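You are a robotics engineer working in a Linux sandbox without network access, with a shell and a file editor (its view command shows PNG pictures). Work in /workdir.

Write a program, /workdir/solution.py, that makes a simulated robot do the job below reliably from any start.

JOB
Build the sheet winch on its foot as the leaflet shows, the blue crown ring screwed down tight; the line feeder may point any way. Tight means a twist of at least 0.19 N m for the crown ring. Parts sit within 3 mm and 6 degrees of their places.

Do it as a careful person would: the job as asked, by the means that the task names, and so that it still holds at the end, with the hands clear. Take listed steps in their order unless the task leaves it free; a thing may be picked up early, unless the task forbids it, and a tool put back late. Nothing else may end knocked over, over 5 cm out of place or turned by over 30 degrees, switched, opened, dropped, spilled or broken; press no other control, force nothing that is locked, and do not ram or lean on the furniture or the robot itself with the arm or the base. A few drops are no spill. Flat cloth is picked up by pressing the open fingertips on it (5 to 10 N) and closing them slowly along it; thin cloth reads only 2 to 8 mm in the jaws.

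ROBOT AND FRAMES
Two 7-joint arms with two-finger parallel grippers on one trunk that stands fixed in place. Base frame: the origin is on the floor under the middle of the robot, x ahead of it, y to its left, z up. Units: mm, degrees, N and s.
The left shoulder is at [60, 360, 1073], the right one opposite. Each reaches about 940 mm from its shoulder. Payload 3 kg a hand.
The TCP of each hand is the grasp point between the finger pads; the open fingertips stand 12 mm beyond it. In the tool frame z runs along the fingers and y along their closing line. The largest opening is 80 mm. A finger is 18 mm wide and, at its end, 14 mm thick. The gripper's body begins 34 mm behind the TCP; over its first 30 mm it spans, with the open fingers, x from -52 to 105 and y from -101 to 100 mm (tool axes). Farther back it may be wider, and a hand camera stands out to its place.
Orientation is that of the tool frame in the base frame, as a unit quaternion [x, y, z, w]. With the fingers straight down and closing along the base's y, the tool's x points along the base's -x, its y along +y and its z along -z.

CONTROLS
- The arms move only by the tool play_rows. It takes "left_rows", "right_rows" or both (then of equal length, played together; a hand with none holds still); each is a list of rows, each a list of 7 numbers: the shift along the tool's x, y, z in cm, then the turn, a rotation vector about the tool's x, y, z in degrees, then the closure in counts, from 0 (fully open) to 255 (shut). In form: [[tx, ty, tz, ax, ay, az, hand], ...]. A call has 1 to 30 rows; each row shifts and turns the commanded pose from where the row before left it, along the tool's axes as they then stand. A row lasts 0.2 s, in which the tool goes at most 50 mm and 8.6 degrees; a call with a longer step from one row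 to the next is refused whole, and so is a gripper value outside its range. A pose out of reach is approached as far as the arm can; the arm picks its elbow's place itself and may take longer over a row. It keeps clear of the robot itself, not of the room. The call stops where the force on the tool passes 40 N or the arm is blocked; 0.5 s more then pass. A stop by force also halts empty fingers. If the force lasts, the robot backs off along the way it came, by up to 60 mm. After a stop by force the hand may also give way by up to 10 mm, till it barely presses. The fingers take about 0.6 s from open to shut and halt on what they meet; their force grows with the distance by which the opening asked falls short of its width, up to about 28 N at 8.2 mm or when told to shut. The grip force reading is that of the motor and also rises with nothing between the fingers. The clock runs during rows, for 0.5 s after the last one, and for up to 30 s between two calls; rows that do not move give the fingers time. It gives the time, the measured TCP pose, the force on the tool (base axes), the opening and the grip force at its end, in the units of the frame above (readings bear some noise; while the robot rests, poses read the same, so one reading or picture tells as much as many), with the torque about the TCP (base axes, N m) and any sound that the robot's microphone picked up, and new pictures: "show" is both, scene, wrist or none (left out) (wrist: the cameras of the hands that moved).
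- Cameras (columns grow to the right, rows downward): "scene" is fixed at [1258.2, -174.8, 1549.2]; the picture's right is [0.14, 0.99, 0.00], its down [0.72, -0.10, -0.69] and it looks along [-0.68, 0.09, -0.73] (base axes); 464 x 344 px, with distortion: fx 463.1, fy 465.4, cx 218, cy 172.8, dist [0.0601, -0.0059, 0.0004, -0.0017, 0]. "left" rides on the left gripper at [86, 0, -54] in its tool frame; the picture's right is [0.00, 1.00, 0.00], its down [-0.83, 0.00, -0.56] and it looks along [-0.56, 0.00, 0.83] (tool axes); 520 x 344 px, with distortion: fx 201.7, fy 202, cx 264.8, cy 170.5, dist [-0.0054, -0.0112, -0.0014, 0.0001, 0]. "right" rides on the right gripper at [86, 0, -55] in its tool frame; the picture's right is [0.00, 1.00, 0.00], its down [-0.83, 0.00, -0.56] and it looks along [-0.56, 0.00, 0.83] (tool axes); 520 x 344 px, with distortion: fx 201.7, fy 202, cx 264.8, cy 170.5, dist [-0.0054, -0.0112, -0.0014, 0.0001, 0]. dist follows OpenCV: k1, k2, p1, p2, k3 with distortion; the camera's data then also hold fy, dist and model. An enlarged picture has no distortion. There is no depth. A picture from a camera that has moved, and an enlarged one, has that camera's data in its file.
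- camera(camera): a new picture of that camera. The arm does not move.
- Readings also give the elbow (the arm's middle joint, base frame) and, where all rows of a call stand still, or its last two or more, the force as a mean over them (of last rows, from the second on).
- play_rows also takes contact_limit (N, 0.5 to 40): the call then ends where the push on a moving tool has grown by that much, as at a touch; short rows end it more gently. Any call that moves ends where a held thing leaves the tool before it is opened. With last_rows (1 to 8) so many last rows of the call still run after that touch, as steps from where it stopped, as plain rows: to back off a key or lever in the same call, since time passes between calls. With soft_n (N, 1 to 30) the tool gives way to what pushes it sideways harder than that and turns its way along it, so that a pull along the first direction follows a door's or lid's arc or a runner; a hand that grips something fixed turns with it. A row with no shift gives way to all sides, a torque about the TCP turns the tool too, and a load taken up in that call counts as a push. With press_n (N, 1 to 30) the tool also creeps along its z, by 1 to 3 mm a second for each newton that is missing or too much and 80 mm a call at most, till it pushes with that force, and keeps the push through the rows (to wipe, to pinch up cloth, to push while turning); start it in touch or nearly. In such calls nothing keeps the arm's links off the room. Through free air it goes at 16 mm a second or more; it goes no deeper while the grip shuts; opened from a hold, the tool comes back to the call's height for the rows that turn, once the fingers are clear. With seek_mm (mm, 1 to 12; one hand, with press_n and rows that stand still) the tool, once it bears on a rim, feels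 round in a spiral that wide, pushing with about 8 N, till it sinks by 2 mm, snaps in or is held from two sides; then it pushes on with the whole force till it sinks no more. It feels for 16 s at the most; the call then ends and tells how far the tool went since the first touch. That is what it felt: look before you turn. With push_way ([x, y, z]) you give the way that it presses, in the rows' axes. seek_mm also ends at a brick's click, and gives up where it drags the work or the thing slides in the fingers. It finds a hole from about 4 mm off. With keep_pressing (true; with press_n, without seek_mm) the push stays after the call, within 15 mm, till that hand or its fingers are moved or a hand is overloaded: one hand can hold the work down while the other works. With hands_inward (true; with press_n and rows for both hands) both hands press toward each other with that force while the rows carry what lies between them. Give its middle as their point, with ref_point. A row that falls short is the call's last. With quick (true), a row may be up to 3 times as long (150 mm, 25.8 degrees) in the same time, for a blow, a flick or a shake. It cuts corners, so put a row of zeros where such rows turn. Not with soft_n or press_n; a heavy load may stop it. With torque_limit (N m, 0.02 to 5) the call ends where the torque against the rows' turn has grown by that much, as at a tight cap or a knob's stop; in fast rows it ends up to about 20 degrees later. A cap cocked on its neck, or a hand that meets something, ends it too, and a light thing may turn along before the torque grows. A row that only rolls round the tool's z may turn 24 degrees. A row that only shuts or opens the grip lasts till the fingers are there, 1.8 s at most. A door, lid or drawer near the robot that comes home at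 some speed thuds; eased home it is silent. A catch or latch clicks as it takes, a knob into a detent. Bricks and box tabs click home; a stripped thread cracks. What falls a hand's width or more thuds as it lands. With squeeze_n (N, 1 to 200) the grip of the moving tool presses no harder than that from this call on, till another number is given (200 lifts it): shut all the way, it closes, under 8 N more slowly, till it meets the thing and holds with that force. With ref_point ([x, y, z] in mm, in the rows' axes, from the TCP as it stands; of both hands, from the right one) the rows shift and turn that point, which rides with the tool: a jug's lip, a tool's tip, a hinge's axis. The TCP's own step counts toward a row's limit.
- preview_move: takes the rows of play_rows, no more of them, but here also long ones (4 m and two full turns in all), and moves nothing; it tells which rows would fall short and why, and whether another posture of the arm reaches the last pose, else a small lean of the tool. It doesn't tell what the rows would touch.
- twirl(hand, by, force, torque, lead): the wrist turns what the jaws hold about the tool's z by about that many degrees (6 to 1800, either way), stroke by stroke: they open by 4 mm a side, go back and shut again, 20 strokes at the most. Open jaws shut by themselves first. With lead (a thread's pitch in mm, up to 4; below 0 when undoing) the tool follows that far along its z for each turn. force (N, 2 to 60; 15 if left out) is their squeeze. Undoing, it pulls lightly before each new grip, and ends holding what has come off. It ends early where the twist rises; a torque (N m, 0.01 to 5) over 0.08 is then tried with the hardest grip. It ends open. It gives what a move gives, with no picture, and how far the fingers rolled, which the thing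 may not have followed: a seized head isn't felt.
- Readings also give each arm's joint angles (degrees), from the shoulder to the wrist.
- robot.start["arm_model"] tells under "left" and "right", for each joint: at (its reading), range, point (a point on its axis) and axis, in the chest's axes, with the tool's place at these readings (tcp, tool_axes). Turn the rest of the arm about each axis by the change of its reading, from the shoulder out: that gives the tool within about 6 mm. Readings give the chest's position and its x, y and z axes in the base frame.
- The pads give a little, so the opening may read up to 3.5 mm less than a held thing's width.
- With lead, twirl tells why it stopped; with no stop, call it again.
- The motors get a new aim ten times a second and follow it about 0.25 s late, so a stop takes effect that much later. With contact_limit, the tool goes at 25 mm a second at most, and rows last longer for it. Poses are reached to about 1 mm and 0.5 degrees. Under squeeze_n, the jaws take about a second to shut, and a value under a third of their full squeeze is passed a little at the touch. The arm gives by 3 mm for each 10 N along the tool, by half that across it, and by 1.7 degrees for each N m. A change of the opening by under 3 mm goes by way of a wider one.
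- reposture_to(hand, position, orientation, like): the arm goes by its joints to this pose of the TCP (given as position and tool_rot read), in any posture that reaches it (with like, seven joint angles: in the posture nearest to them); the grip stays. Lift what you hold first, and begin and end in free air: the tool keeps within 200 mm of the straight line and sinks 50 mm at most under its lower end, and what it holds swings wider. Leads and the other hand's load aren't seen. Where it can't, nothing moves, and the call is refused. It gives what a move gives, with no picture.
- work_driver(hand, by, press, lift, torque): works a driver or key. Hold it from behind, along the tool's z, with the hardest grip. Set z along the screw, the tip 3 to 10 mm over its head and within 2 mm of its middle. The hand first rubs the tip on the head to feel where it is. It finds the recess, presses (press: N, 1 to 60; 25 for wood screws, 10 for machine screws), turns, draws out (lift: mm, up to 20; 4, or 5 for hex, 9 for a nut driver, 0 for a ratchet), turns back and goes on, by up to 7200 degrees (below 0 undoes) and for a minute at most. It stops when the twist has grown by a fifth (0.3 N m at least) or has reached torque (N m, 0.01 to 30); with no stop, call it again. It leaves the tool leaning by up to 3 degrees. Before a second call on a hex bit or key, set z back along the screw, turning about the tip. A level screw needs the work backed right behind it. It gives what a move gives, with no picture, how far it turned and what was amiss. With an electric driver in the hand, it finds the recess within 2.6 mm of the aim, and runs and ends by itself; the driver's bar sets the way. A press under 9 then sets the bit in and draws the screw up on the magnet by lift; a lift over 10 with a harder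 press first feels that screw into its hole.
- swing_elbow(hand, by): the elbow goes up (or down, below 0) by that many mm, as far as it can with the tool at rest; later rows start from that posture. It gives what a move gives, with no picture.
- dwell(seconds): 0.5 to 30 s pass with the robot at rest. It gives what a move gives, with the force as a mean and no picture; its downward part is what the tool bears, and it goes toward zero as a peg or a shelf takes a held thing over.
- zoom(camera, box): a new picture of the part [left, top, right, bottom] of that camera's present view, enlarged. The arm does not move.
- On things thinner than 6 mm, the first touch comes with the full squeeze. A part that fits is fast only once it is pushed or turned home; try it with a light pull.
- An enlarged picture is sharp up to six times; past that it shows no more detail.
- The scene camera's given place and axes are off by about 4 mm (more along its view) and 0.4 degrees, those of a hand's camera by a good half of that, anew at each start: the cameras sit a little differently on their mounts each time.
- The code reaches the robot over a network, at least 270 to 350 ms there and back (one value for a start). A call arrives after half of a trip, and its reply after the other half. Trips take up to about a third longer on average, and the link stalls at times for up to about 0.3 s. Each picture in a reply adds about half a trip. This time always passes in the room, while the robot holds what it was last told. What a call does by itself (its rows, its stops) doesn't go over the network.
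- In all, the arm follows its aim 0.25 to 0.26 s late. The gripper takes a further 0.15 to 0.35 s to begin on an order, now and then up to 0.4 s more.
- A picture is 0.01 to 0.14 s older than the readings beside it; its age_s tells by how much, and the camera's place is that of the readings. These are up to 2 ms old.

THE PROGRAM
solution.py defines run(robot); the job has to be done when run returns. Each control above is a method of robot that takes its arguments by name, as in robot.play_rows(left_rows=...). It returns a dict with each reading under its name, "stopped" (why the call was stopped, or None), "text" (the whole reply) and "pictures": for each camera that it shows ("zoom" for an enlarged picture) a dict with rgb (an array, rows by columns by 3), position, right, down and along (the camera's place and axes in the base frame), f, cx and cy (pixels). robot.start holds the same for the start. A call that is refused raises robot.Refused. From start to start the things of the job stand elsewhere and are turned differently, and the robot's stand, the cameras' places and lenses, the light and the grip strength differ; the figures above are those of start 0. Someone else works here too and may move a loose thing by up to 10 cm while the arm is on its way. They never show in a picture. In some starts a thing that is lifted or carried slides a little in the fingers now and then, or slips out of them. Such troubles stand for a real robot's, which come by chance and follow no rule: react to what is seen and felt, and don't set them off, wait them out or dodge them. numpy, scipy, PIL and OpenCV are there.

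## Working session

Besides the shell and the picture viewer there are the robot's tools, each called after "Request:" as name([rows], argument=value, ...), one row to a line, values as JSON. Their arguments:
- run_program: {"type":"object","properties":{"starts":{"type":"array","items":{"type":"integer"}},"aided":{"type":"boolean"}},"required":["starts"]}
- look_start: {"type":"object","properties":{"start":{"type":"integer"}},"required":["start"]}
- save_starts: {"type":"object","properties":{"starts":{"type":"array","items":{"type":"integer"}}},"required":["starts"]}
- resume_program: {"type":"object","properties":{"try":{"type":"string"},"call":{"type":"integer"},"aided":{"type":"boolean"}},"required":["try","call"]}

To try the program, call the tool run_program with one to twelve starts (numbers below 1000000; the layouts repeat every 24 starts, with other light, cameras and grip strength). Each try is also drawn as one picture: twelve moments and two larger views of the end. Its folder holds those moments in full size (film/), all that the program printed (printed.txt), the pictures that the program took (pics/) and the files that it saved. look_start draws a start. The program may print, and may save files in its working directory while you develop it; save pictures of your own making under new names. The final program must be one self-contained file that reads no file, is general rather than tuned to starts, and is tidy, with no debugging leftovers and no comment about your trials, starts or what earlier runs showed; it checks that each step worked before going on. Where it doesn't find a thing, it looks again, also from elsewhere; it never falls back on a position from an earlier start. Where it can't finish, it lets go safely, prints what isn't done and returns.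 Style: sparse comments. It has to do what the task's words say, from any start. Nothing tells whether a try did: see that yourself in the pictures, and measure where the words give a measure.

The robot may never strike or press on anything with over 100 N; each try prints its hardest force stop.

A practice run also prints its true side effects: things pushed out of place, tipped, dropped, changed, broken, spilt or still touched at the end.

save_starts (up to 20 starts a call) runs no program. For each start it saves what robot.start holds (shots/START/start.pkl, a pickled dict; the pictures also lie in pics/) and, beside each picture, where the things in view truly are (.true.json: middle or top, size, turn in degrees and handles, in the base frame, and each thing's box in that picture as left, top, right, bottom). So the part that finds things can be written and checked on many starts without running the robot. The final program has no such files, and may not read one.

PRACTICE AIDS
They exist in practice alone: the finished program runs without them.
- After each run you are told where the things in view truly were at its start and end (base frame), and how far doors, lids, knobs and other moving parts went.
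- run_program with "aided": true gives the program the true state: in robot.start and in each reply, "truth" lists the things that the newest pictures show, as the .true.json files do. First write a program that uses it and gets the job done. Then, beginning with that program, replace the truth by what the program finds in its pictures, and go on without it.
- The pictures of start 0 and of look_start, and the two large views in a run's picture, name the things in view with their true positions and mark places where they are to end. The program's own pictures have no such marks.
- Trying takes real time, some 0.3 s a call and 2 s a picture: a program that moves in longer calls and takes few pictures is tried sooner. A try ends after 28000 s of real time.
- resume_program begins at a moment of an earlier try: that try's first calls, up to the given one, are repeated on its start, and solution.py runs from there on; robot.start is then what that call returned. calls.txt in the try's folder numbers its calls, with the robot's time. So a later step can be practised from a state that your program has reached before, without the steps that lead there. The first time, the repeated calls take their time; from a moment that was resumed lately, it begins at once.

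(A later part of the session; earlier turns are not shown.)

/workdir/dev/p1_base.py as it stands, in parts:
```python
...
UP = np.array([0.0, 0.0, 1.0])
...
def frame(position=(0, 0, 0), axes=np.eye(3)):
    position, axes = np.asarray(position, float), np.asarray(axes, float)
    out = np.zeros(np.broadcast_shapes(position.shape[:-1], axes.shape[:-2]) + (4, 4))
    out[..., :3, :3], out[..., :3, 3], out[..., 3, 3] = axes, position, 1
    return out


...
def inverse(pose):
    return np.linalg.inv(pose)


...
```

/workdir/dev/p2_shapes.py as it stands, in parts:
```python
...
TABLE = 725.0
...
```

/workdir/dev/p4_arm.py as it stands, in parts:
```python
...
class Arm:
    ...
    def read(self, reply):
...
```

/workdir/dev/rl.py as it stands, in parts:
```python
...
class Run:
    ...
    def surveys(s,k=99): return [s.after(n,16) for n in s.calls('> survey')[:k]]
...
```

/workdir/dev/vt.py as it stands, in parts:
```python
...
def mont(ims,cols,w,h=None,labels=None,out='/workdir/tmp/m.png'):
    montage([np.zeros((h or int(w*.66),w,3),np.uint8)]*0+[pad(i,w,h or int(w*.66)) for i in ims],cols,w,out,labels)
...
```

```bash
cd /workdir; cat dev/p6_job.py
```

```text
# ---------------------------------------------------------------- the job

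POST = Kind("post", [Tube(0, 13, 0, 148.2)], 13, 149)
POST_TOP, CROWN_HOME, LEAD, TWIST = 148.2, 141, 1.5, 0.3
# Each part with its seat in the foot's frame: the offset from the post and the height of its underside.
STEPS = [(PIN, -37, 12), (PIN, 37, 12), (GEAR, -37, 22), (GEAR, 37, 22), (THRUST, 0, 41), (CAGE, 0, 49),
         (SPACER, 0, 71), (CAGE, 0, 81), (DRUM, 0, 24), (JAW, 0, 104), (FEEDER, 0, 131), (SHAFT, 0, 22),
         (CROWN, 0, 145)]


class Builder:
    def __init__(self, robot):
        self.robot = robot
        self.arms = [Arm(robot, "right"), Arm(robot, "left")]
        self.active = self.arms[0]
        self.foot = self.bench = None
        self.around, self.loose, self.built, self.tried = [], [], [], []
        self.surveys = 0
        self.tight = False

    def things(self, but=None):
        return [thing for thing in (self.foot, *self.around, *self.loose, *self.built) if thing and thing is not but]

    def other(self, arm):
        return self.arms[arm is self.arms[0]]

    # -------- moving

    def park(self, arm):
        pose = tool_pose([360, -350 * arm.sign, 1290], [0, 0, 0])
        if norm(arm.aim[:3, 3] - pose[:3, 3]) > 10:
            self.travel(arm, pose)

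    def use(self, arm):
        self.park(self.other(arm))
        self.active = arm

    def travel(self, arm, goal):
        """Up, across and down, as high as the hand and its load need."""
        balls = hand_balls(round(max(arm.opening, 80 * (1 - arm.closure / 255))))
        if arm.held:
            balls = np.vstack([balls, np.pad(arm.held.rim(), ((0, 0), (0, 1)))])
        ways = []
        for height in range(900, 1250, 25):
            corners = raised(np.array([arm.aim, goal]), height)
            joints, room = arm.solve(corners)
            path = np.linspace(joints[0] + arm.joints - arm.solve(arm.aim[None])[0][0], joints[1], 50)
            centres = apply(arm.forward(path)[0], balls[:, :3])
            gap = min(gaps(centres, balls[:, 3], self.things(), 25).min(), centres[..., 2].min() - TABLE - 70,
                      link_gaps(arm, path, self.things(), 35).min() - 10)
            ways.append((gap - 100 * (room.min() < 0), corners, joints[1]))
            if ways[-1][0] >= 25:
                break
        _, corners, joints = max(ways, key=lambda way: way[0])
        arm.go(corners[0])
        arm.swing(corners[1], joints)
        arm.go(goal)

    def view(self, arm, thing, bearing, slope=30, distance=260, margin=20):
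        """A picture of a thing from about this bearing (the hand's yaw), at this slope from the vertical."""
        angles = grid(circling(24), [0], np.arange(-20, 56, 8))
        tools = tool_pose(np.zeros(3), angles)
        cameras, things = tools @ CAMERA, self.things(thing)
        tools = raised(shifted(tools, thing.centre - distance * cameras[:, :3, 2] - cameras[:, :3, 3]), 925)
        costs = np.abs((angles[:, 0] - bearing + 180) % 360 - 180) / 15 + np.abs(180 - slant(cameras) - slope) / 4
        costs += reach_costs(arm, tools, things) + np.where(hand_gaps(tools, 80, things, 30) > 20, 0, np.inf)
        best = np.argsort(costs)[:25]
        costs = costs[best] + [25 * hidden(thing.face() + UP, (tool @ CAMERA)[:3, 3], things).mean() for tool in tools[best]]
        if not np.isfinite(costs.min()):
            raise Trouble(f"the {arm.side} arm gets no view of the {thing.kind.name}")
        self.travel(arm, tools[best[costs.argmin()]])
        return arm.look(thing.rim(), margin)

    # -------- finding

    def survey(self):
        """Looks over the whole bench with both hand cameras, each time from other places."""
        shift = [(0, 0), (25, 60), (-25, -60), (-10, 100)][self.surveys % 4]
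        self.surveys += 1
        pictures = []
        for arm in (self.active, self.other(self.active)):
            self.use(arm)
            arm.set_opening(80)
            for x, yaw, tilt in ((450, 0, 22), (780, 180 * arm.sign, 32)):
                tool = tool_pose(np.zeros(3), [yaw, 0, tilt])
                eye = [x + shift[0], -arm.sign * (140 + shift[1]), 1170]
                self.travel(arm, shifted(tool, eye - (tool @ CAMERA)[:3, 3]))
                pictures += [arm.picture([left, top, left + 200, top + 132]) for left in (65, 255) for top in (0, 112)]
        if not all(arm.foot for arm in self.arms):
            self.find_foot(pictures)
        overhead = Overhead(pictures, self.foot.place, 540)
        self.loose = []
        self.find_surroundings(overhead)
        for kind in PARTS:
            self.find_parts(overhead, kind)
        if self.bench is None:
            rims = np.vstack([thing.rim() for thing in self.things()])
            self.bench = cv2.convexHull(rims[rims[:, 2] < TABLE + 5, :2].astype(np.float32))

    def find_foot(self, pictures):
        """Finds the foot, and measures it closely with each hand camera, which it also serves to calibrate."""
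        found = Overhead(pictures, (650, 0), 520).find(FOOT, [standing(np.arange(0, 180, 3))], 4, [])
        if not found:
            raise Trouble("the foot is not in sight")
        self.foot = found[0]
        for arm in (self.active, self.other(self.active)):
            self.use(arm)
            views, fingers = [], []
            for bearing, slope, opening in ((0, 38, 80), (70, 30, 50), (130, 22, 24), (195, 5, 80)):
                arm.set_opening(opening)
                views.append(self.view(arm, self.foot, bearing * arm.sign, slope, 380, 0))
                if opening < 80:
                    arm.fingers(opening)
                    fingers.append(arm.look(apply(arm.pose, Pads(opening).lines[:, :3]), 8, 6))
            foot = calibrate(arm, self.foot, views, fingers)
            if foot.match < 0.35:
                raise Trouble(f"the {arm.side} camera does not make out the foot")
            arm.foot = foot
        self.foot = self.active.foot

    def find_surroundings(self, overhead):
        def plausible(guess):
            return guess.kind is not LEAFLET or -400 < apply(inverse(guess.pose), self.foot.place[None])[0, 1] < -100

        yaw = rotation_vector(self.foot.pose[:3, :3])[2]
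        earlier, self.around = self.around, []
        for kind, yaws in ((LEAFLET, yaw + grid([0, 180], np.arange(-12, 13, 1.5)).sum(1)), (BLOCK, circling(120))):
            found = overhead.find(kind, [standing(yaws)], 4, self.things(), plausible)[:1]
            self.around += found or [thing for thing in earlier if thing.kind is kind]
        if len(self.around) < 2:
            raise Trouble("the leaflet or the parts block is not in sight")
        self.around += overhead.find(PUMP, [standing()], 4, self.things(), lambda guess: norm(guess.place - self.foot.place) > 300)[:1]

    def find_parts(self, overhead, kind):
        """Adds the loose parts of a kind. All that is not plain to see gets a close look."""
        wanted = [step[0] for step in STEPS[len(self.built):]]
        count, again = wanted.count(kind), self.surveys > 1
        if not count:
            return
        if kind is SHAFT:
            shaft = Thing(SHAFT, self.around[1].pose @ frame([10, 0, 4]))
            guesses = [refine(shaft, overhead.pictures, [1, 1, 0, 0, 0, 0], self.things(), rounds=6)]
        else:
            guesses = overhead.find(kind, rests_of(kind, False), count + 3, self.things())
        sure = [guess for guess in guesses[:count] if guess.match > 0.36 and kind is not FEEDER and not (again and kind is wanted[0])]
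        self.loose += sure
        if len(sure) < count and again:
            guesses = guesses[:kind is SHAFT] + overhead.find(kind, rests_of(kind, True), count + 3, self.things())
        studied = []
        for guess in guesses:
            if len(sure) + sum(part.match > 0.42 for part in studied) < count and (kind is SHAFT or not clashes(guess, sure + studied)):
                studied += filter(None, [self.study(guess)])
        self.loose += sorted(studied, key=lambda part: -part.match)[:count - len(sure)]

    def study(self, guess):
        """Close views from three sides give a part's whole pose, or None if it is not there."""
        arm = min(self.arms, key=lambda arm: norm(arm.shoulder - guess.place) - 100 * (arm is self.active))
        self.use(arm)
        arm.set_opening(80)
        views = [self.view(arm, guess, bearing * arm.sign, 28, 260, 30) for bearing in (20, 110, 200)]
        others = self.things()
        if guess.kind is SHAFT and not guess.lying:
            seen = refine(guess, views, [1.5, 1.5, 0, 0, 0, 0], others)
        else:
            seen = (fit_feeder if guess.kind is FEEDER else fit_round)(guess, views, others)
        return seen if seen.match > 0.25 and off_colour(seen, views, others) < 0.15 else None

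    # -------- handling

    def take(self, part, pick):
        arm, grip, others = pick.arm, pick.grip, self.things(part)
        self.use(arm)
        self.tried.append(pick)
        posed, tool = Thing(part.kind, pick.pose), pick.tool
        way = unit(UP - tool[2, 1] * tool[:3, 1])
        depth = np.clip((posed.rim() @ way).max() - tool[:3, 3] @ way + 14, 10, 45)
        arm.fingers(grip.opening)
        self.travel(arm, shifted(tool, (depth + 22) * way))
        picture = arm.look(posed.rim())
        spread = [2, 2, 0.7, 1.5, 1.5, 1.5] if part.kind is FEEDER else [2, 2, 0, 0, 0, yaw_spread(posed) / 3]
        seen = refine(posed, [picture], spread, others)
        if seen.match < 0.2 or off_colour(seen, [picture], others) > 0.2:
            raise Trouble(f"the {part.kind.name} is not where it was")
        tool = seen.pose @ grip.tool
        for gap in (depth + 4, 5, 0):
            if arm.creep(shifted(tool, gap * way), 6) and (gap or norm((arm.pose - tool)[:3, 3]) > 2.5):
                raise Trouble(f"the fingers met something on their way to the {part.kind.name}")
        arm.expect(arm.fingers(0))
        if abs(arm.opening + 1 - grip.width) > 3:
            arm.fingers(grip.opening)
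            raise Trouble(f"the fingers missed the {part.kind.name}")
        self.loose.remove(part)
        held = inverse(arm.pose) @ seen.pose
        arm.held = Thing(part.kind, shifted(held, [0, inverse(grip.tool)[1, 3] - held[1, 3], 0]))
        arm.expect(arm.move(shifted(arm.aim, 30 * way), 8))

    def look_in_hand(self, arm):
        """Measures how the part sits between the fingers. Returns how far its edges have moved."""
        picture = arm.look(apply(arm.pose, arm.held.rim()), 15)
        before = Thing(arm.held.kind, picture.tool @ arm.held.pose)
        pivot = frame(apply(picture.tool, 5 * UP[None])[0]) @ turn("z", arm.angles(arm.pose)[0])
        spread = [0, 0.3, 2, 2, 3, 1] if before.kind is FEEDER else [0, 0.3, 2, 1, 3, 0]
        seen = refine(before, [picture], spread, self.things(), pivot, 14)
        if seen.match < 0.3:
            for pitch in np.arange(-40.0, 41, 10):
                start = Thing(before.kind, pivot @ turn("y", pitch) @ inverse(pivot) @ before.pose)
                other = refine(start, [picture], [1, 0.3, 3, 1, 4, 0], self.things(), pivot)
                if other.match > max(seen.match, 0.36):
                    seen = other
        if seen.match < 0.15:
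            return np.inf
        arm.held = Thing(seen.kind, inverse(picture.tool) @ seen.pose)
        return norm(apply(seen.pose @ inverse(before.pose), before.rim()) - before.rim()).max()

    def hover(self, arm, goal):
        """Brings the held part over its goal. Returns the pose that it is to get, and the height at which to let go."""
        for _ in range(3):
            costs, (drop,) = goal.costs(arm, arm.held.kind, [arm.grip()], self.things())
            if np.isinf(costs).all():
                raise Trouble(f"the {arm.held.kind.name} cannot reach its place as it is held")
            pose = goal.poses[costs.argmin()]
            over = shifted(pose @ arm.grip().tool, (goal.entry + 18) * UP)
            if norm((over - arm.pose)[:3, 3]) > 15 or np.abs(over - arm.pose)[:3, :3].max() > 0.15:
                self.travel(arm, over)
            if self.look_in_hand(arm) < 4:
                return pose, drop
        raise Trouble(f"the {arm.held.kind.name} is not as it was between the fingers")

    def release(self, arm):
        arm.held = None
        arm.expect(arm.fingers(arm.opening + 10))
        arm.go(shifted(arm.aim, 40 * UP))

    def lower(self, arm, pose, entry, drop):
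        """Lowers the held part along its guide; if it catches, lifts it again and returns False."""
        tool, aim = pose @ arm.grip().tool, drop or -2.5

        def height():
            return (arm.pose @ arm.held.pose)[2, 3] - pose[2, 3]

        stopped = (arm.creep(shifted(tool, (entry + 9) * UP), 6) or arm.creep(shifted(tool, (entry + 3) * UP), 6)
                   or arm.creep(shifted(tool, aim * UP), 8))
        if stopped and arm.opening > 5 and max(entry - 4, drop + 3) < height() < entry + 4:
            arm.play([arm.aim] * 3, press_n=9, seek_mm=4, push_way=(-UP @ arm.pose[:3, :3]).tolist())
            if drop + 2 < height() < entry - 3:
                arm.creep(shifted(arm.pose, (aim - height()) * UP), 8)
        if arm.opening < 5:
            raise Trouble(f"the {arm.held.kind.name} slipped out")
        if height() < drop + 2.5:
            return True
        arm.expect(arm.move(shifted(arm.pose, (entry + 18 - height()) * UP), 8))
        return False

    def insert(self, arm, goal):
        for _ in range(3):
            pose, drop = self.hover(arm, goal)
            if self.lower(arm, pose, goal.entry, drop):
                self.release(arm)
                return pose
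        raise Trouble(f"the {arm.held.kind.name} does not go into its place")

    def set_down(self, arm, pose):
        """Lowers the held part over this pose until it touches, and lets go."""
        tool = pose @ arm.grip().tool
        if not arm.creep(shifted(tool, 6 * UP), 4):
            arm.creep(shifted(tool, -6 * UP), 3)
        self.release(arm)

    def free_spots(self, rests, part):
        """These poses of a part, moved to roomy spots of bare bench that both arms reach well."""
        spots = apply(self.foot.pose, grid(np.arange(-300, 301, 10), np.arange(-300, 301, 10), [0]))
        room = np.min([[cv2.pointPolygonTest(self.bench, tuple(spot[:2]), True) + 10 for spot in spots],
                       *(thing.distance(spots + 5 * UP, 130) for thing in self.things(part))], axis=0)
        room -= norm(Thing(part.kind, rests[0]).rim()[:, :2]).max()
        merit = np.where(room > 5, np.minimum(room, 40) - 0.08 * norm(spots[:, :2] - [500, 0]), -np.inf)
        poses = []
        while len(poses) < 4 * len(rests) and np.isfinite(merit.max()):
            spot = spots[merit.argmax()]
            merit[norm(spots - spot) < 70] = -np.inf
            poses.extend(shifted(rests, spot * [1, 1, 0]))
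        return np.array(poses)

    def routes(self, part, goal_for, instead_of=None, cramped=False):
        things = self.things(instead_of or part)
        options = [pick for arm in self.arms for pick in picks(arm, part, things, self.tried, cramped)]
        return routes(options, part.kind, goal_for, things)

    def routes_aside(self, part, rests, instead_of=None, cramped=False):
        goal = Goal(self.free_spots(rests, instead_of or part))
        return self.routes(part, lambda arm: goal, instead_of, cramped) if len(goal.poses) else []

    def plan_aside(self, part, wanted):
        """A pick and a pose on bare bench for a part. A `wanted` one goes where it can be taken onward, if it can."""
        ways = rests_aside(part.kind)
        for cramped in (False, True):
            fallback = None
            for index, rests in enumerate(ways):
                for _, pick, pose in self.routes_aside(part, rests, None, cramped)[:24:3]:
                    moved = Thing(part.kind, pose)
                    if (not wanted or self.routes(moved, self.seat, part)
                            or any(self.routes_aside(moved, handier, part) for handier in ways[:index])):
                        return pick, pose
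                    fallback = fallback or (pick, pose)
            if fallback:
                return fallback
        return None

    def set_aside(self, part, wanted=False):
        """Moves a part to bare bench. Returns whether there was a way."""
        plan = self.plan_aside(part, wanted)
        if not plan:
            return False
        pick, pose = plan
        self.take(part, pick)
        centre = frame(Thing(part.kind, pose).centre)
        pose, _ = self.hover(pick.arm, Goal(centre @ turn("z", np.array([0.0, -10, 10])) @ inverse(centre) @ pose))
        self.set_down(pick.arm, pose)
        seen = self.study(Thing(part.kind, pose))
        if not seen:
            raise Trouble(f"the {part.kind.name} is not where it was set down")
        self.loose.append(seen)
        return True

    # -------- building

    def seat(self, arm):
        """The goal of the next part, as this arm sees the foot."""
        kind, x, z = STEPS[len(self.built)]
        poses = arm.foot.pose @ frame([x, 0, z]) @ (FINE_SPINS if x else SPINS)
        return Goal(poses, {PIN: 22, GEAR: 39}.get(kind, POST_TOP) - z, None if x else Thing(POST, arm.foot.pose))

    def seated(self, part, but=None):
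        """Looks whether a part sits in this pose, from other sides too if it does not seem so."""
        arm, others = self.active, self.things(but)
        bearing = arm.angles(arm.aim)[0]
        for side in (0, 100, -100):
            picture = self.view(arm, part, bearing + side, 45, 220)
            seen = refine(part, [picture], [0.25, 0.25, 2, 0, 0, 3 * (part.kind is FEEDER)], others, part.pose)
            if seen.match > 0.25 and abs(seen.place[2] - part.place[2]) < 2.5 and off_colour(seen, [picture], others) < 0.2:
                return True
        return False

    def advance(self):
        """Fits the next part, or else moves what stands in the way of that."""
        kind = STEPS[len(self.built)][0]
        parts = [thing for thing in self.loose if thing.kind is kind]
        if not parts:
            for feeder in self.loose:
                if feeder.kind is FEEDER and self.surveys > 1 and not self.tried and self.set_aside(feeder):
                    break
            raise Trouble(f"the {kind.name} is not in sight")
        for thing in self.loose:
            on_foot = thing not in parts and self.foot.distance(thing.rim(), 9).min() < 3
            on_part = any(covers(thing, part) and not covers(part, thing) for part in parts if part is not thing)
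            if (on_part or on_foot) and self.set_aside(thing):
                return
        plans = ([(*route, part) for part in parts for route in self.routes(part, self.seat)[:1]]
                 or [(*route, part) for part in parts for route in self.routes(part, self.seat, cramped=True)[:1]])
        if not plans:
            return self.make_way(parts[0])
        _, pick, _, part = min(plans, key=lambda plan: plan[0])
        self.take(part, pick)
        part = Thing(kind, self.insert(pick.arm, self.seat(pick.arm)))
        if not self.seated(part):
            raise Trouble(f"the {kind.name} does not sit in its place")
        self.built.append(part)
        self.tried.clear()

    def make_way(self, part):
        """Lays a part so that it can be taken to its seat, or else moves its nearest neighbour."""
        if not self.set_aside(part, wanted=True):
            gaps_to = {thing: thing.distance(part.rim(), 99).min() for thing in self.loose if thing is not part}
            if not any(gaps_to[thing] < 80 and self.set_aside(thing) for thing in sorted(gaps_to, key=gaps_to.get)):
                raise Trouble(f"no grip suits the {part.kind.name}")

    def twirl(self, height, **options):
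        """Turns the crown ring, which sits at this height on the post. Returns the robot's reply."""
        grip = GRIPS[CROWN][1]
        seats = {arm: arm.foot.pose @ frame(height * UP) @ SPINS for arm in self.arms}
        costs = {arm: stand_costs(arm, seats[arm], [grip], self.things(self.built[-1])) for arm in self.arms}
        arm = min(self.arms, key=lambda arm: costs[arm].min() - 5 * (arm is self.active))
        tool = seats[arm][costs[arm].argmin()] @ grip.tool
        self.use(arm)
        arm.fingers(grip.opening + 6)
        self.travel(arm, shifted(tool, 35 * UP))
        for gap in (20, 5, 0):
            arm.expect(arm.creep(shifted(tool, gap * UP), 6))
        reply = arm.read(self.robot.twirl(hand=arm.side, lead=LEAD * np.sign(options["by"]), **options))
        arm.aim = arm.pose
        arm.fingers(72)
        arm.go(shifted(arm.aim, 40 * UP))
        return reply

    def tighten(self):
        """Runs the crown ring down lightly, sees that it is home, and then tightens it."""
        home = Thing(CROWN, self.active.foot.pose @ frame(CROWN_HOME * UP))
        self.twirl(STEPS[-1][2] - 1, by=1400)
        if not self.seated(home, self.built[-1]):
            self.twirl(CROWN_HOME + 2, by=-1200)
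            raise Trouble("the crown ring does not run down its thread")
        for _ in range(4):
            reply = self.twirl(CROWN_HOME, by=360, torque=TWIST)
            if "torque asked for" in (reply["stopped"] or "") and abs(reply["fingers rolled"]) < 10:
                self.tight = True
                return
        raise Trouble("the crown ring does not get tight")

    def free_hand(self):
        """Sets down what the hand still holds, in the nearest way that it can rest or else as it is held."""
        arm = self.active
        arm.aim = arm.pose
        arm.play([arm.aim] * 3)
        if arm.held and arm.opening > 5:
            part = Thing(arm.held.kind, arm.pose @ arm.held.pose)
            as_held = shifted(part.pose, np.r_[-part.centre[:2], TABLE - part.rim()[:, 2].min()])
            for rests in (*rests_aside(part.kind), turn("z", circling(18)) @ as_held):
                poses = self.free_spots(rests, part)
                costs = stand_costs(arm, poses, [arm.grip()], self.things()) if len(poses) else np.array(np.inf)
                if np.isfinite(costs.min()):
                    self.travel(arm, shifted(poses[costs.argmin()] @ arm.grip().tool, 30 * UP))
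                    self.look_in_hand(arm)
                    return self.set_down(arm, poses[costs.argmin()])
            raise Trouble(f"there is no room to set the {part.kind.name} down")
        arm.held = None

    def recover(self):
        """Frees the hand, sees whether the part has got into its seat after all, and looks over the bench."""
        self.free_hand()
        if len(self.built) < len(STEPS):
            kind = STEPS[len(self.built)][0]
            if self.tried and kind is not FEEDER and norm((self.active.pose[:3, 3] - self.foot.place)[:2]) < 200:
                part = Thing(kind, self.seat(self.active).poses[0])
                if self.seated(part):
                    self.built.append(part)
                    self.tried.clear()
            self.survey()

    def run(self):
        trouble, tries = Trouble("nothing has been seen yet"), 0
        while not self.tight and tries < 10:
            count = len(self.built)
            try:
                if trouble:
                    self.recover()
                trouble = self.advance() if len(self.built) < len(STEPS) else self.tighten()
            except (Trouble, self.robot.Refused) as error:
                trouble = error
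            tries = 0 if len(self.built) > count else tries + 1
        for last in (self.free_hand, *(partial(self.park, arm) for arm in self.arms)):
            try:
                last()
            except (Trouble, self.robot.Refused) as error:
                print("While clearing the hands:", error)
        if not self.tight:
            left = [kind.name for kind, _, _ in STEPS[len(self.built):]]
            print(f"Not done: {', '.join(left + ['tightening the crown ring'])}. Last trouble: {trouble}")


def run(robot):
    Builder(robot).run()
```

```bash
cd /workdir; cat dev/debug.py dev/rl.py dev/vt.py dev/lg.sh dev/ed.py dev/build.sh; ls runs | tail -30
```

```text
# ======== development wrapper (not part of the final program)
import time as _time, traceback as _tb, pickle as _pk, os as _os, json as _json
np.set_printoptions(precision=1, suppress=True, linewidth=220)
_D = dict(n=0, t=0.0, depth=0, log=open("log.txt", "w", buffering=1), jl=open("joints.txt", "w", buffering=1), ov=0, troubles=-1, msgs=[], truth=[], t0=_time.time())


def _log(*a):
    print("%6.1f #%-4d" % (_D["t"], _D["n"]) + " " * _D["depth"], *a, file=_D["log"])


def _fmt(v):
    if isinstance(v, Thing):
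        return "%s@%s tilt%.0f m%.2f" % (v.kind.name, v.place, slant(v.pose), v.match)
    if isinstance(v, Arm):
        return v.side
    if isinstance(v, Kind):
        return v.name
    if isinstance(v, Pick):
        return "pick(%s w%.0f play%.0f %s c%.0f)" % (v.arm.side, v.grip.width, v.grip.play, _fmt(v.tool), v.cost)
    if isinstance(v, Grip):
        return "grip(w%.0f)" % v.width
    if isinstance(v, np.ndarray) and v.shape == (4, 4):
        return "%s%s" % (v[:3, 3], Rotation.from_matrix(DOWN @ v[:3, :3]).as_euler("ZXY", degrees=True).round() * [-1, 1, 1])
    if isinstance(v, (float, np.floating)):
        return "%.2f" % v
    if isinstance(v, (list, tuple)) and len(v) < 5:
        return "(" + ", ".join(_fmt(x) for x in v) + ")"
    if isinstance(v, (int, str, bool, np.bool_, type(None))):
        return str(v)
    return type(v).__name__


def _truth():
    return " ".join("%s%s t%s" % (t["name"].split()[-1][:4], [round(c) for c in t.get("centre", [])], t.get("tilt")) for t in _D["truth"]
                    if t.get("tilt") and t["name"] != "leaflet")


class _Robot:
    def __init__(self, robot):
        self._r, self.start, self.Refused = robot, robot.start, robot.Refused

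    def __getattr__(self, name):
        f = getattr(self._r, name)

        def call(**k):
            try:
                r = f(**k)
            except self.Refused as e:
                _log("REFUSED", name, str(e)[:300])
                raise
            _D["n"] += 1
            _D["t"] = r.get("time", _D["t"])
            if r.get("truth"):
                _D["truth"] = r["truth"]
            side = "left" if "left_rows" in k or k.get("hand") == "left" else "right"
            if side + "_elbow" in r and name != "zoom":
                T = frame(r[side + "_position"], Rotation.from_quat(r[side + "_tool_rot"]).as_matrix())
                sh = np.array([60, 360 if side == "left" else -360, 0]); w = (T[:3, 3] - 230 * T[:3, 2] - sh)[:2]; e = (np.array(r[side + "_elbow"]) - sh)[:2]
                print("%6.1f #%d" % (_D["t"], _D["n"]), side[0], name[0], _fmt(T), np.array(r[side + "_joint angles"]).round(), np.array(r[side + "_elbow"]).round(),
                      "off %.0f" % ((w[0] * e[1] - w[1] * e[0]) / norm(w)), file=_D["jl"])
            opts = {a: b for a, b in k.items() if not a.endswith("_rows")}
            if name != "zoom" and (name != "reposture_to" and set(opts) - {"contact_limit"} or r.get("stopped") or "sound" in r.get("text", "")):
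                extra = [l for l in r["text"].split("\n") if not l.startswith(("left", "right", "chest", "time", "truth"))]
                _log("·", name[:5], side[0], opts, "p", r.get(side + "_position"), "F", r.get(side + "_wrist_force"), "o", r.get(side + "_opening"),
                     "STOP " + r["stopped"][:40] if r.get("stopped") else "", " | ".join(extra)[:400])
            return r
        return call


def _wrap(cls, name):
    f = getattr(cls, name)

    def g(self, *a, **k):
        _log(">", name, ", ".join(_fmt(x) for x in a), k or "")
        if name == "recover":
            _D["troubles"] += 1
        _D["depth"] += 1
        t0 = _time.process_time()
        try:
            r = f(self, *a, **k)
        except Exception as e:
            if e is not _D.get("last"):
                _D["last"] = e
                _log("!!", name, repr(e), "truth:", _truth())
                _D["msgs"].append("%d:%s" % (len(self.built), str(e)[-60:]))
            raise
        finally:
            _D["depth"] -= 1
        if r is not None or _time.process_time() - t0 > 3:
            _log("<", name, _fmt(r), "cpu%.0f" % (_time.process_time() - t0))
        if name == "survey":
            _log("seen", " ".join("%s(%.0f,%.0f t%.0f m%.0f)" % (t.kind.name.split()[-1][:4], *t.place[:2], slant(t.pose), 100 * t.match) for t in self.around + self.loose))
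        return r
    setattr(cls, name, g)


def _overlay(p, thing, others):
    im = np.ascontiguousarray(p.rgb[:, :, ::-1]).copy()
    o = Outline(p, thing, [thing, p.hand, *others])
    for (u, v), w in zip(p.project(apply(thing.pose, o.points)), norm(o.pattern)):
        cv2.circle(im, (int(u * 4), int(v * 4)), 4, (255, 0, 255) if w > .5 else (255, 255, 0), -1, cv2.LINE_AA, 2)
    return im


_refine = refine


def refine(thing, pictures, spread, others=(), about=None, rounds=10):
    r = _refine(thing, pictures, spread, others, about, rounds)
    if len(pictures) <= 4 and r.kind is not FEEDER_RING:
        _D["ov"] += 1
        _log("~ ov%03d" % _D["ov"], _fmt(r), "moved", r.place - thing.place)
        cv2.imwrite("ov%03d.jpg" % _D["ov"], _overlay(pictures[0], r, others))
        with open("ov%03d.pkl" % _D["ov"], "wb") as f:
            _pk.dump(dict(pics=[dict(jpg=cv2.imencode(".png", p.rgb)[1], given=p.given, lens=p.lens, tool=p.tool, mount=p.arm.mount_error, opening=p.arm.opening, side=p.arm.side)
                                for p in pictures], kind=thing.kind.name, start=thing.pose, result=r.pose, spread=spread, about=about,
                          others=[(t.kind.name, t.pose) for t in others], truth=_D["truth"]), f)
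    return r


for _n in [n for n in vars(Builder) if not n.startswith("_") and n not in
           ("things", "other", "park", "use", "seat", "free_spots", "run", "view", "travel", "routes", "routes_aside", "find_parts", "find_surroundings", "release")]:
    if callable(getattr(Builder, _n)):
        _wrap(Builder, _n)


_creep, _fingers = Arm.creep, Arm.fingers


def _c(self, pose, limit):
    r = _creep(self, pose, limit)
    _log("creep to", pose[:3, 3], "err", self.pose[:3, 3] - pose[:3, 3], rotation_vector(self.pose[:3, :3] @ pose[:3, :3].T), "lag", self.pose[:3, 3] - self.aim[:3, 3], "F", self.force)
    return r


def _f(self, width, **k):
    r = _fingers(self, width, **k)
    _log("fingers", width, "->", self.opening, _fmt(self.pose), "F", self.force)
    return r


Arm.creep, Arm.fingers = _c, _f
_calibrate = calibrate


def calibrate(arm, *a):
    r = _calibrate(arm, *a)
    _log("cal", arm.side, _fmt(r), arm.mount_error[:3, 3], rotation_vector(arm.mount_error[:3, :3]) * 10,
         [round(float(o.score(o.picture.pads.pose[None])[0] / o.weight), 2) for o in [Outline(p, p.pads) for p in a[2]]])
    return r


_FAULTS = _json.load(open("/workdir/dev/fault.json")) if _os.path.exists("/workdir/dev/fault.json") else {}
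_take = Builder.take


def _faulty_take(self, part, pick):
    _take(self, part, pick)
    for fault in _D["faults"]:
        if fault["kind"] == part.kind.name and not fault.get("done"):
            fault["done"], arm = True, pick.arm
            _log("FAULT", fault)
            tool = shifted(arm.aim, (fault["z"] + TABLE - Thing(part.kind, arm.aim @ arm.held.pose).rim()[:, 2].min()) * UP)
            if "at" in fault:
                tool[:2, 3] = apply(self.foot.pose, np.array([[*fault["at"], 0]]))[0, :2]
            self.travel(arm, tool @ turn("y", float(fault.get("tilt", 0))))
            arm.fingers(arm.opening + 20)
            arm.fingers(0)
            raise Trouble("injected drop")


Builder.take = _faulty_take


def run(robot):
    key = str(round(robot.start["right_position"][0]))
    _D["faults"] = _FAULTS.get(key, [])
    _log("key", key, _os.getcwd())
    b = Builder(_Robot(robot))
    try:
        b.run()
    except Exception:
        _log(_tb.format_exc())
        print(_tb.format_exc()[-300:])
    _log("end; real %.0f s, cpu %.0f s" % (_time.time() - _D["t0"], _time.process_time()))
    print("built", len(b.built), "tight", b.tight, "t", _D["t"], _D["msgs"])
# loads pictures of a run: Run('021_start3').surveys() -> list of 16 Pictures each; .pics(a,b) by call number
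exec(open('/workdir/dev/vt.py').read())
import json,os
class Run:
    def __init__(s,name):
        s.dir='/workdir/runs/%s/'%name; s.log=open(s.dir+'log.txt').read().split('\n'); s.arms={k:FA(k) for k in('right','left')}
        for l in s.log:
            m=re.search(r'cal (\w+) foot@\[(.*?)\].*?\[(.*?)\] \[(.*?)\]',l)
            if m:
                f=lambda i:np.array(m.group(i).split(),float); a=s.arms[m.group(1)]; a.mount_error=nudge(np.r_[f(3),f(4)/10]); a.foot=Thing(FOOT,frame(f(2))@turn('z',90.*(abs(f(2)[0]-750)<20)))
        s.foot=s.arms['right'].foot
        s.side={}; s.open={}
        for l in open(s.dir+'joints.txt'):
            w=l.split(); s.side[int(w[1][1:])]={'l':'left','r':'right'}[w[2]]
        files=sorted(int(f[:-10]) for f in os.listdir(s.dir+'pics') if f.endswith('zoom.json'))
        s.zooms=[int(l.split()[0]) for l in open(s.dir+'calls.txt') if l.split()[-1]=='zoom']; s.file=dict(zip(s.zooms,files)); s.nf=(len(files),len(s.zooms))
    def pic(s,n,opening=80):
        d=json.load(open(s.dir+'pics/%03d_zoom.json'%s.file[n])); d['rgb']=cv2.imread(s.dir+'pics/%03d_zoom.png'%s.file[n])[:,:,::-1].copy()
        a=s.arms[s.side[max(k for k in s.side if k<n)]]; a.opening=opening; p=Picture(d,a); p.n=n; return p
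    def calls(s,pat): return [int(re.search(r'#(\d+)',l).group(1)) for l in s.log if re.search(pat,l)]
    def after(s,n,k): return [s.pic(z) for z in [z for z in s.zooms if z>n][:k]]
    def surveys(s,k=99): return [s.after(n,16) for n in s.calls('> survey')[:k]]
def crop(p,P,r=30,k=3):
    uv=p.project(np.array([P],float))[0]; sc=p.lens[0,0]/norm(p.pose[:3,3]-P); h=int(r*sc)
    return cv2.getRectSubPix(np.ascontiguousarray(p.rgb),(2*h,2*h),(float(uv[0]),float(uv[1])))
import sys,time; sys.path.insert(0,'/workdir/dev')
from data import *
for f in ('p1_base','p2_shapes','p3_vision'): exec(compile(open('/workdir/dev/%s.py'%f).read(),f,'exec'))
np.set_printoptions(precision=2,suppress=True,linewidth=200)
class FA:
    def __init__(s,side): s.side=side; s.mount_error=np.eye(4); s.opening=80; s.closure=0; s.pose=np.eye(4)
def pics(L,key,arms):
    out=[]
    for e in L[key]:
        a=arms[e['side']]; a.pose=e['pose']; a.opening=e['opening']; out.append(Picture(e['pic'],a))
    return out
def overlay(p,things,k=1,others=(),crop=None):
    im=cv2.resize(np.ascontiguousarray(p.rgb),None,fx=k,fy=k,interpolation=cv2.INTER_CUBIC); allp=[]
    for t in things:
        o=Outline(p,t,[t,p.hand]+[x for x in others if x is not t]); uv=(p.project(apply(t.pose,o.points))+.5)*k-.5
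        for (u,v),w in zip(uv,norm(o.pattern)): cv2.circle(im,(int(u*4),int(v*4)),4,(255,0,255) if w>.5 else (0,255,255),-1,cv2.LINE_AA,2)
        allp.append(uv)
    if crop:
        uv=np.vstack(allp)
        if len(uv):
            lo=np.maximum(uv.min(0)-crop,0).astype(int); hi=(uv.max(0)+crop).astype(int); im=im[lo[1]:hi[1],lo[0]:hi[0]]
    return im
def mont(ims,cols,w,h=None,labels=None,out='/workdir/tmp/m.png'):
    montage([np.zeros((h or int(w*.66),w,3),np.uint8)]*0+[pad(i,w,h or int(w*.66)) for i in ims],cols,w,out,labels)
def pad(im,w,h):
    k=min(w/im.shape[1],h/im.shape[0]); r=cv2.resize(im,(max(1,int(im.shape[1]*k)),max(1,int(im.shape[0]*k))),interpolation=cv2.INTER_AREA if k<1 else cv2.INTER_CUBIC)
    o=np.zeros((h,w,3),np.uint8); o[:r.shape[0],:r.shape[1]]=r; return o
def cal_all(starts=None,show=False):
    out={}
    for s in starts or logs():
        L=load(s); arms={k:FA(k) for k in('right','left')}; P=pics(L,'calib',arms)
        for k,a in arms.items():
            ps=[p for p in P if p.arm is a]
            f=calibrate(a,Thing(FOOT,frame([*(L['foot'][:2] if s!=6 else (610,150)),TABLE])@turn('z',90.*(s in(5,10,15)))),ps)
            if show: print(s,k[0],len(ps),f.place[:2],rotation_vector(f.pose[:3,:3])[2].round(1),round(f.match,2),a.mount_error[:3,3],rotation_vector(a.mount_error[:3,:3]))
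            out[s,k]=(a.mount_error,f.pose)
    pickle.dump(out,open('/workdir/tmp/cal.pkl','wb')); return out
def loaded(s):
    C=pickle.load(open('/workdir/tmp/cal.pkl','rb')); L=load(s); arms={k:FA(k) for k in('right','left')}
    for k in arms: arms[k].mount_error=C[s,k][0]; arms[k].foot=Thing(FOOT,C[s,k][1])
    return L,arms
def circ(r,z,x=0,y=0,n=48):
    a=np.linspace(0,2*np.pi,n,endpoint=False); o=np.c_[np.cos(a),np.sin(a),0*a]
    return np.array([x,y,z])+r*o, np.c_[-o[:,1],o[:,0],0*a], o
def line(a,b,o,n=20):
    p=np.linspace(a,b,n+2)[1:-1]; return p,np.tile(unit(np.array(b,float)-a),(n,1)),np.tile(np.array(o,float),(n,1))
def scan(views,edge,da=np.arange(-3,3.01,.1),db=np.arange(-4,4.01,.25),way2=UP,top=2):
    """views: (picture, thing). returns peaks of (d_out, d_z, score)"""
    P,T,O=edge; G=grid(da,db); S=np.zeros(len(G)); n=0
    for p,t in views:
        W=apply(t.pose,P); eye=p.pose[:3,3]; ok=p.covers(W)&~hidden(W+2.5*unit(eye-W),eye,[t,p.hand])
        if ok.sum()<3: continue
        pat=edge_pattern(p.project(apply(t.pose,P+T))-p.project(W))[ok]
        Q=P[ok][None]+G[:,0,None,None]*O[ok][None]+G[:,1,None,None]*np.array(way2)
        S+=sample(p.field(0),p.project(apply(t.pose,Q.reshape(-1,3))).reshape(len(G),-1,2)).reshape(len(G),-1)@pat.ravel(); n+=ok.sum()
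    S=(S/max(n,1)).reshape(len(da),len(db)).astype(np.float32); pk=np.flatnonzero((S==cv2.dilate(S,np.ones((5,5)))).ravel()); pk=pk[np.argsort(-S.ravel()[pk])][:top]
    return ' | '.join('%+.2f %+.2f (%.2f)'%(*G[i],S.ravel()[i]) for i in pk)
NAMES={'gear pin':PIN,'winch gear':GEAR,'roller cage':CAGE,'thrust ring':THRUST,'bearing spacer':SPACER,'winch drum':DRUM,'tailing jaw':JAW,'drive shaft':SHAFT,'crown ring':CROWN,'winch parts block':BLOCK,'pump housing':PUMP,'line feeder':FEEDER}
def truths(L):
    T={}
    for t in L['start']['truth']+L['truth']:
        if not any(n==t['name'] and norm(np.array(c)-t['centre'])<6 for n,c in T): T[t['name'],tuple(t['centre'])]=t
    return list(T.values())
def true_thing(t):
    k=NAMES[t['name']]; return Thing(k,frame([*t['centre'][:2],729 if k is SHAFT else TABLE])@turn('z',float(t['yaw'])))
KINDS={k.name:k for k in (PIN,GEAR,THRUST,CAGE,SPACER,DRUM,JAW,FEEDER,SHAFT,CROWN,FOOT,BLOCK,PUMP,LEAFLET)}
def ov(path):
    d=pickle.load(open(path,'rb')); P=[]
    for e in d['pics']:
        a=FA(e['side']); a.pose=e['tool']; a.opening=e['opening']; a.mount_error=e['mount']; g=e['given']; K=e['lens']
        P.append(Picture(dict(rgb=cv2.imdecode(e['jpg'],1),position=g[:3,3],right=g[:3,0],down=g[:3,1],along=g[:3,2],f=K[0,0],cx=K[0,2],cy=K[1,2]),a))
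    d['P']=P; d['thing']=Thing(KINDS.get(d['kind']),d['result']); d['things']=[Thing(KINDS[n],p) for n,p in d['others'] if n in KINDS]
    return d
#!/bin/bash
# lg.sh run [pattern] [width] [from_t] [to_t]: compact log
grep -E "^ *[0-9.]+ #" /workdir/runs/$1/log.txt | awk -v a=${4:-0} -v b=${5:-99999} '$1>=a && $1<=b' | grep -E "${2:-.}" | sed -E 's/ +/ /g; s/\[ /[/g; s/ #[0-9]+ / /; s/\.[0-9]//' | cut -c1-${3:-200}
def sub(f,a,b,n=1):
    f='/workdir/dev/'+{'1':'p1_base','2':'p2_shapes','3':'p3_vision','4':'p4_arm','5':'p5_plan','6':'p6_job'}.get(f,f)+'.py'
    s=open(f).read(); assert a in s,(f,a); open(f,'w').write(s.replace(a,b) if n==0 else s.replace(a,b,n))
def between(f,a,b,new):
    f='/workdir/dev/'+{'1':'p1_base','2':'p2_shapes','3':'p3_vision','4':'p4_arm','5':'p5_plan','6':'p6_job'}.get(f,f)+'.py'
    s=open(f).read(); i=s.index(a); j=s.index(b,i+1) if b else len(s); open(f,'w').write(s[:i]+new+s[j:])
#!/bin/bash
# build.sh [debug]: concatenates the sources into solution.py
cd /workdir; cat dev/p1_base.py dev/p2_shapes.py dev/p3_vision.py dev/p4_arm.py dev/p5_plan.py dev/p6_job.py > solution.py
[ -n "$1" ] && cat dev/debug.py >> solution.py
python -c "import ast;ast.parse(open('solution.py').read())"; wc -l solution.py
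012_start19
012_start2
012_start3
012_start4
012_start6
013_start4
014_start11
014_start13
014_start2
014_start3
014_start4
014_start5
014_start9
015_start2
015_start4
016_start2
016_start4
017_start2
018_start2
018_start4
019_start2
019_start3
019_start4
020_start4
021_start15
021_start2
021_start3
021_start5
021_start6
021_start9
```

View /workdir/start0/pics/000_scene.png

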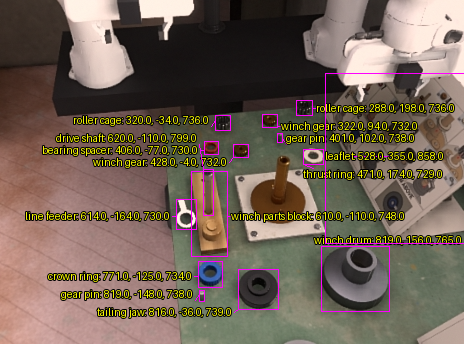

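```bash
cd /workdir; for r in 021_start3 021_start5 021_start6; do echo == $r; ls runs/$r | grep -v '^ov' | tr '\n' ' '; echo; bash dev/lg.sh $r '!!|> survey|seen |held thing' 260 | head -14; done; df -h /workdir | tail -1
```

```text
== 021_start3
calls.txt film film.png joints.txt log.txt pics printed.txt solution.py 
 1 > survey 
 129 seen leaf(625,258 t0 m78) bloc(623,-129 t0 m50) hous(985,10 t0 m46) drum(805,143 t0 m61) jaw(804,-10 t0 m60) ring(860,-132 t0 m52) spac(463,-25 t0 m65) ring(370,22 t0 m64) gear(425,170 t0 m56) gear(341,-150 t0 m35) feed(439,110 t19 m61) cage(537,201 t0 m5
 376 · play_ r {} p [399.6, -73.0, 924.8] F [-0.6, 0.1, 0.2] o 0.0 STOP stopped in row 6 (right hand): the held heard: thud | stopped in row 6 (right hand): the held thing left the tool; the commanded pose is now the measured one
 376 !! hover Trouble('the right arm stopped: stopped in row 6 (right hand): the held thing left the tool; the commanded pose is now the measured one') truth: cage[427, -85, 745] t90 feed[440, 96, 730] t20
 377 > survey 
 493 seen leaf(625,257 t0 m76) bloc(623,-129 t0 m49) hous(985,10 t0 m43) drum(805,143 t0 m59) jaw(804,-10 t0 m54) ring(859,-132 t0 m53) spac(463,-25 t0 m59) feed(439,111 t19 m62) cage(1060,250 t88 m65) cage(536,201 t0 m53) shaf(633,-129 t0 m54)
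 569 !! make_way Trouble('no grip suits the roller cage') truth: cage[427, -85, 745] t90 feed[440, 96, 730] t20
 571 > survey 
 668 !! study Trouble('the left arm gets no view of the roller cage') truth: cage[427, -85, 745] t90 feed[440, 96, 730] t20
 671 > survey 
 780 seen leaf(625,256 t0 m64) bloc(623,-129 t0 m54) hous(985,10 t0 m39) drum(804,142 t0 m57) jaw(804,-10 t0 m51) ring(859,-131 t0 m55) feed(439,110 t19 m61) cage(1060,250 t88 m65) shaf(633,-128 t0 m48)
 780 !! make_way Trouble('no grip suits the roller cage') truth: cage[427, -85, 745] t90 feed[440, 96, 730] t20
 785 > survey 
 943 seen leaf(625,257 t0 m80) bloc(623,-129 t0 m45) hous(985,10 t0 m42) drum(805,143 t0 m55) jaw(804,-10 t0 m54) ring(859,-132 t0 m52) feed(439,110 t19 m61) cage(583,-196 t86 m34) shaf(633,-128 t0 m41)
== 021_start5
calls.txt film film.png joints.txt log.txt pics printed.txt solution.py 
 1 > survey 
 118 seen leaf(966,45 t0 m66) bloc(573,-57 t0 m57) hous(710,-387 t0 m40) drum(822,-188 t0 m61) jaw(669,-207 t0 m57) ring(530,-249 t0 m66) spac(855,300 t0 m61) ring(663,148 t0 m72) gear(852,222 t0 m42) gear(559,164 t0 m39) feed(623,-22 t178 m60) cage(747,207 t0
 152 !! hover Trouble('the gear pin cannot reach its place as it is held') truth: feed[620, -8, 740] t180
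 169 > survey 
 285 seen leaf(970,46 t0 m60) bloc(573,-57 t0 m55) hous(710,-386 t0 m39) drum(822,-188 t0 m56) jaw(669,-207 t0 m57) ring(530,-250 t0 m65) spac(856,300 t0 m77) ring(663,147 t0 m68) gear(852,222 t0 m47) gear(559,164 t0 m43) feed(624,-21 t179 m54) cage(604,290 t0
 322 !! hover Trouble('the gear pin cannot reach its place as it is held') truth: pin[749, -47, 779] t1 feed[620, -8, 740] t180
 338 > survey 
 450 seen leaf(967,45 t0 m71) bloc(573,-58 t0 m60) hous(710,-387 t0 m46) drum(823,-188 t0 m61) jaw(669,-207 t0 m56) ring(530,-250 t0 m66) spac(855,300 t0 m59) ring(662,148 t0 m55) gear(559,164 t0 m39) gear(852,222 t0 m37) feed(623,-21 t179 m54) cage(747,207 t0
 484 !! hover Trouble('the gear pin cannot reach its place as it is held') truth: feed[620, -8, 740] t180
 501 > survey 
 666 seen leaf(971,46 t0 m70) bloc(573,-57 t0 m52) hous(711,-386 t0 m53) drum(822,-188 t0 m57) jaw(669,-207 t0 m55) ring(530,-250 t0 m70) spac(856,301 t0 m77) ring(663,148 t0 m68) gear(853,223 t0 m63) gear(560,164 t0 m41) feed(623,-21 t179 m54) cage(747,208 t0
 704 !! hover Trouble('the gear pin cannot reach its place as it is held') truth: feed[620, -8, 740] t180
 721 > survey 
 836 seen leaf(971,43 t0 m60) bloc(573,-57 t0 m53) hous(710,-387 t0 m41) drum(823,-188 t0 m58) jaw(669,-207 t0 m54) ring(530,-249 t0 m64) spac(856,300 t0 m60) ring(663,148 t0 m69) gear(559,164 t0 m46) gear(852,222 t0 m39) feed(624,-21 t179 m53) cage(747,207 t0
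== 021_start6
calls.txt film film.png joints.txt log.txt pics printed.txt solution.py 
 1 > survey 
 115 seen leaf(599,345 t0 m77) bloc(560,18 t0 m53) hous(985,112 t0 m46) drum(812,236 t0 m48) jaw(755,-9 t0 m52) ring(846,-29 t0 m66) spac(478,135 t0 m70) ring(536,285 t0 m37) gear(370,105 t0 m46) gear(394,24 t0 m42) feed(531,259 t23 m45) cage(497,-63 t0 m53) c
 232 · repos l {'hand': 'left', 'position': [650.6821140208305, 145.9560680973915, 924.8982064730108], 'orientation': [0.4475828130945169, 0.8773384011550148, 0.08210778910116863, -0.15233274844917302], 'like': [22.952699176358024, 32.63738711980891, 0.0, 91.6
 232 !! hover Trouble('the left arm stopped: stopped (left hand): the held thing left the tool; the commanded pose is now the measured one') truth: pin[575, 53, 730] t90 feed[461, 231, 730] t20
 249 > survey 
 399 seen leaf(599,346 t0 m70) bloc(560,18 t0 m59) hous(985,112 t0 m48) drum(812,236 t0 m58) jaw(755,-8 t0 m55) ring(846,-29 t0 m60) spac(478,136 t0 m66) ring(536,285 t0 m80) gear(370,105 t0 m47) gear(394,24 t0 m40) feed(454,218 t20 m56) cage(387,262 t0 m67) c
 399 !! advance Trouble('the gear pin is not in sight') truth: pin[575, 53, 730] t90 feed[461, 231, 730] t20
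 402 > survey 
 540 seen leaf(598,346 t0 m74) bloc(560,18 t0 m50) hous(985,112 t0 m49) drum(811,237 t0 m60) jaw(755,-8 t0 m58) ring(845,-29 t0 m67) spac(477,136 t0 m63) ring(536,285 t0 m69) gear(370,105 t0 m53) gear(394,24 t0 m52) feed(454,218 t20 m55) cage(497,-63 t0 m55) c
 540 !! advance Trouble('the gear pin is not in sight') truth: pin[575, 53, 730] t90 feed[461, 231, 730] t20
 543 > survey 
 695 seen leaf(599,347 t0 m79) bloc(560,18 t0 m48) hous(985,112 t0 m43) drum(812,236 t0 m59) jaw(755,-8 t0 m48) ring(846,-29 t0 m60) spac(478,137 t0 m63) ring(537,284 t0 m71) gear(370,106 t0 m43) gear(394,25 t0 m38) feed(454,218 t17 m47) cage(387,262 t0 m68) c
 744 !! make_way Trouble('no grip suits the gear pin') truth: pin[575, 53, 730] t90 feed[461, 231, 730] t20
 750 > survey 
/dev/vda        252G  2.9G   79G   4% /
```

```bash
cd /workdir; cat > dev/t27.py <<'E'
exec(open('/workdir/dev/rl.py').read())
def novelty(now,before):
    warp=before.lens@(inverse(before.pose)@frame(TABLE*UP))[:3,[0,1,3]]@inverse(now.lens@(inverse(now.pose)@frame(TABLE*UP))[:3,[0,1,3]])
    old=cv2.warpPerspective(before.rgb,warp,now.rgb.shape[1::-1],flags=cv2.INTER_LINEAR|cv2.WARP_INVERSE_MAP,borderMode=cv2.BORDER_REPLICATE)
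    return old
R=Run(sys.argv[1]); S=R.surveys(5); print(len(S))
a,b=S[0],S[4]
ims=[];d=[]
for p,q in zip(a,b):
    old=novelty(q,p)
    ims.append(q.rgb); d.append(np.clip(4*np.abs(cv2.GaussianBlur(q.rgb.astype(np.float32)-old,(0,0),1)),0,255).astype(np.uint8))
def tile(L): return [np.hstack([np.vstack(L[i:i+2]),np.vstack(L[i+2:i+4])]) for i in range(0,16,4)]
mont(tile(ims)+tile(d),4,480,320)
E
python dev/t27.py 021_start6
```

```text
5
```

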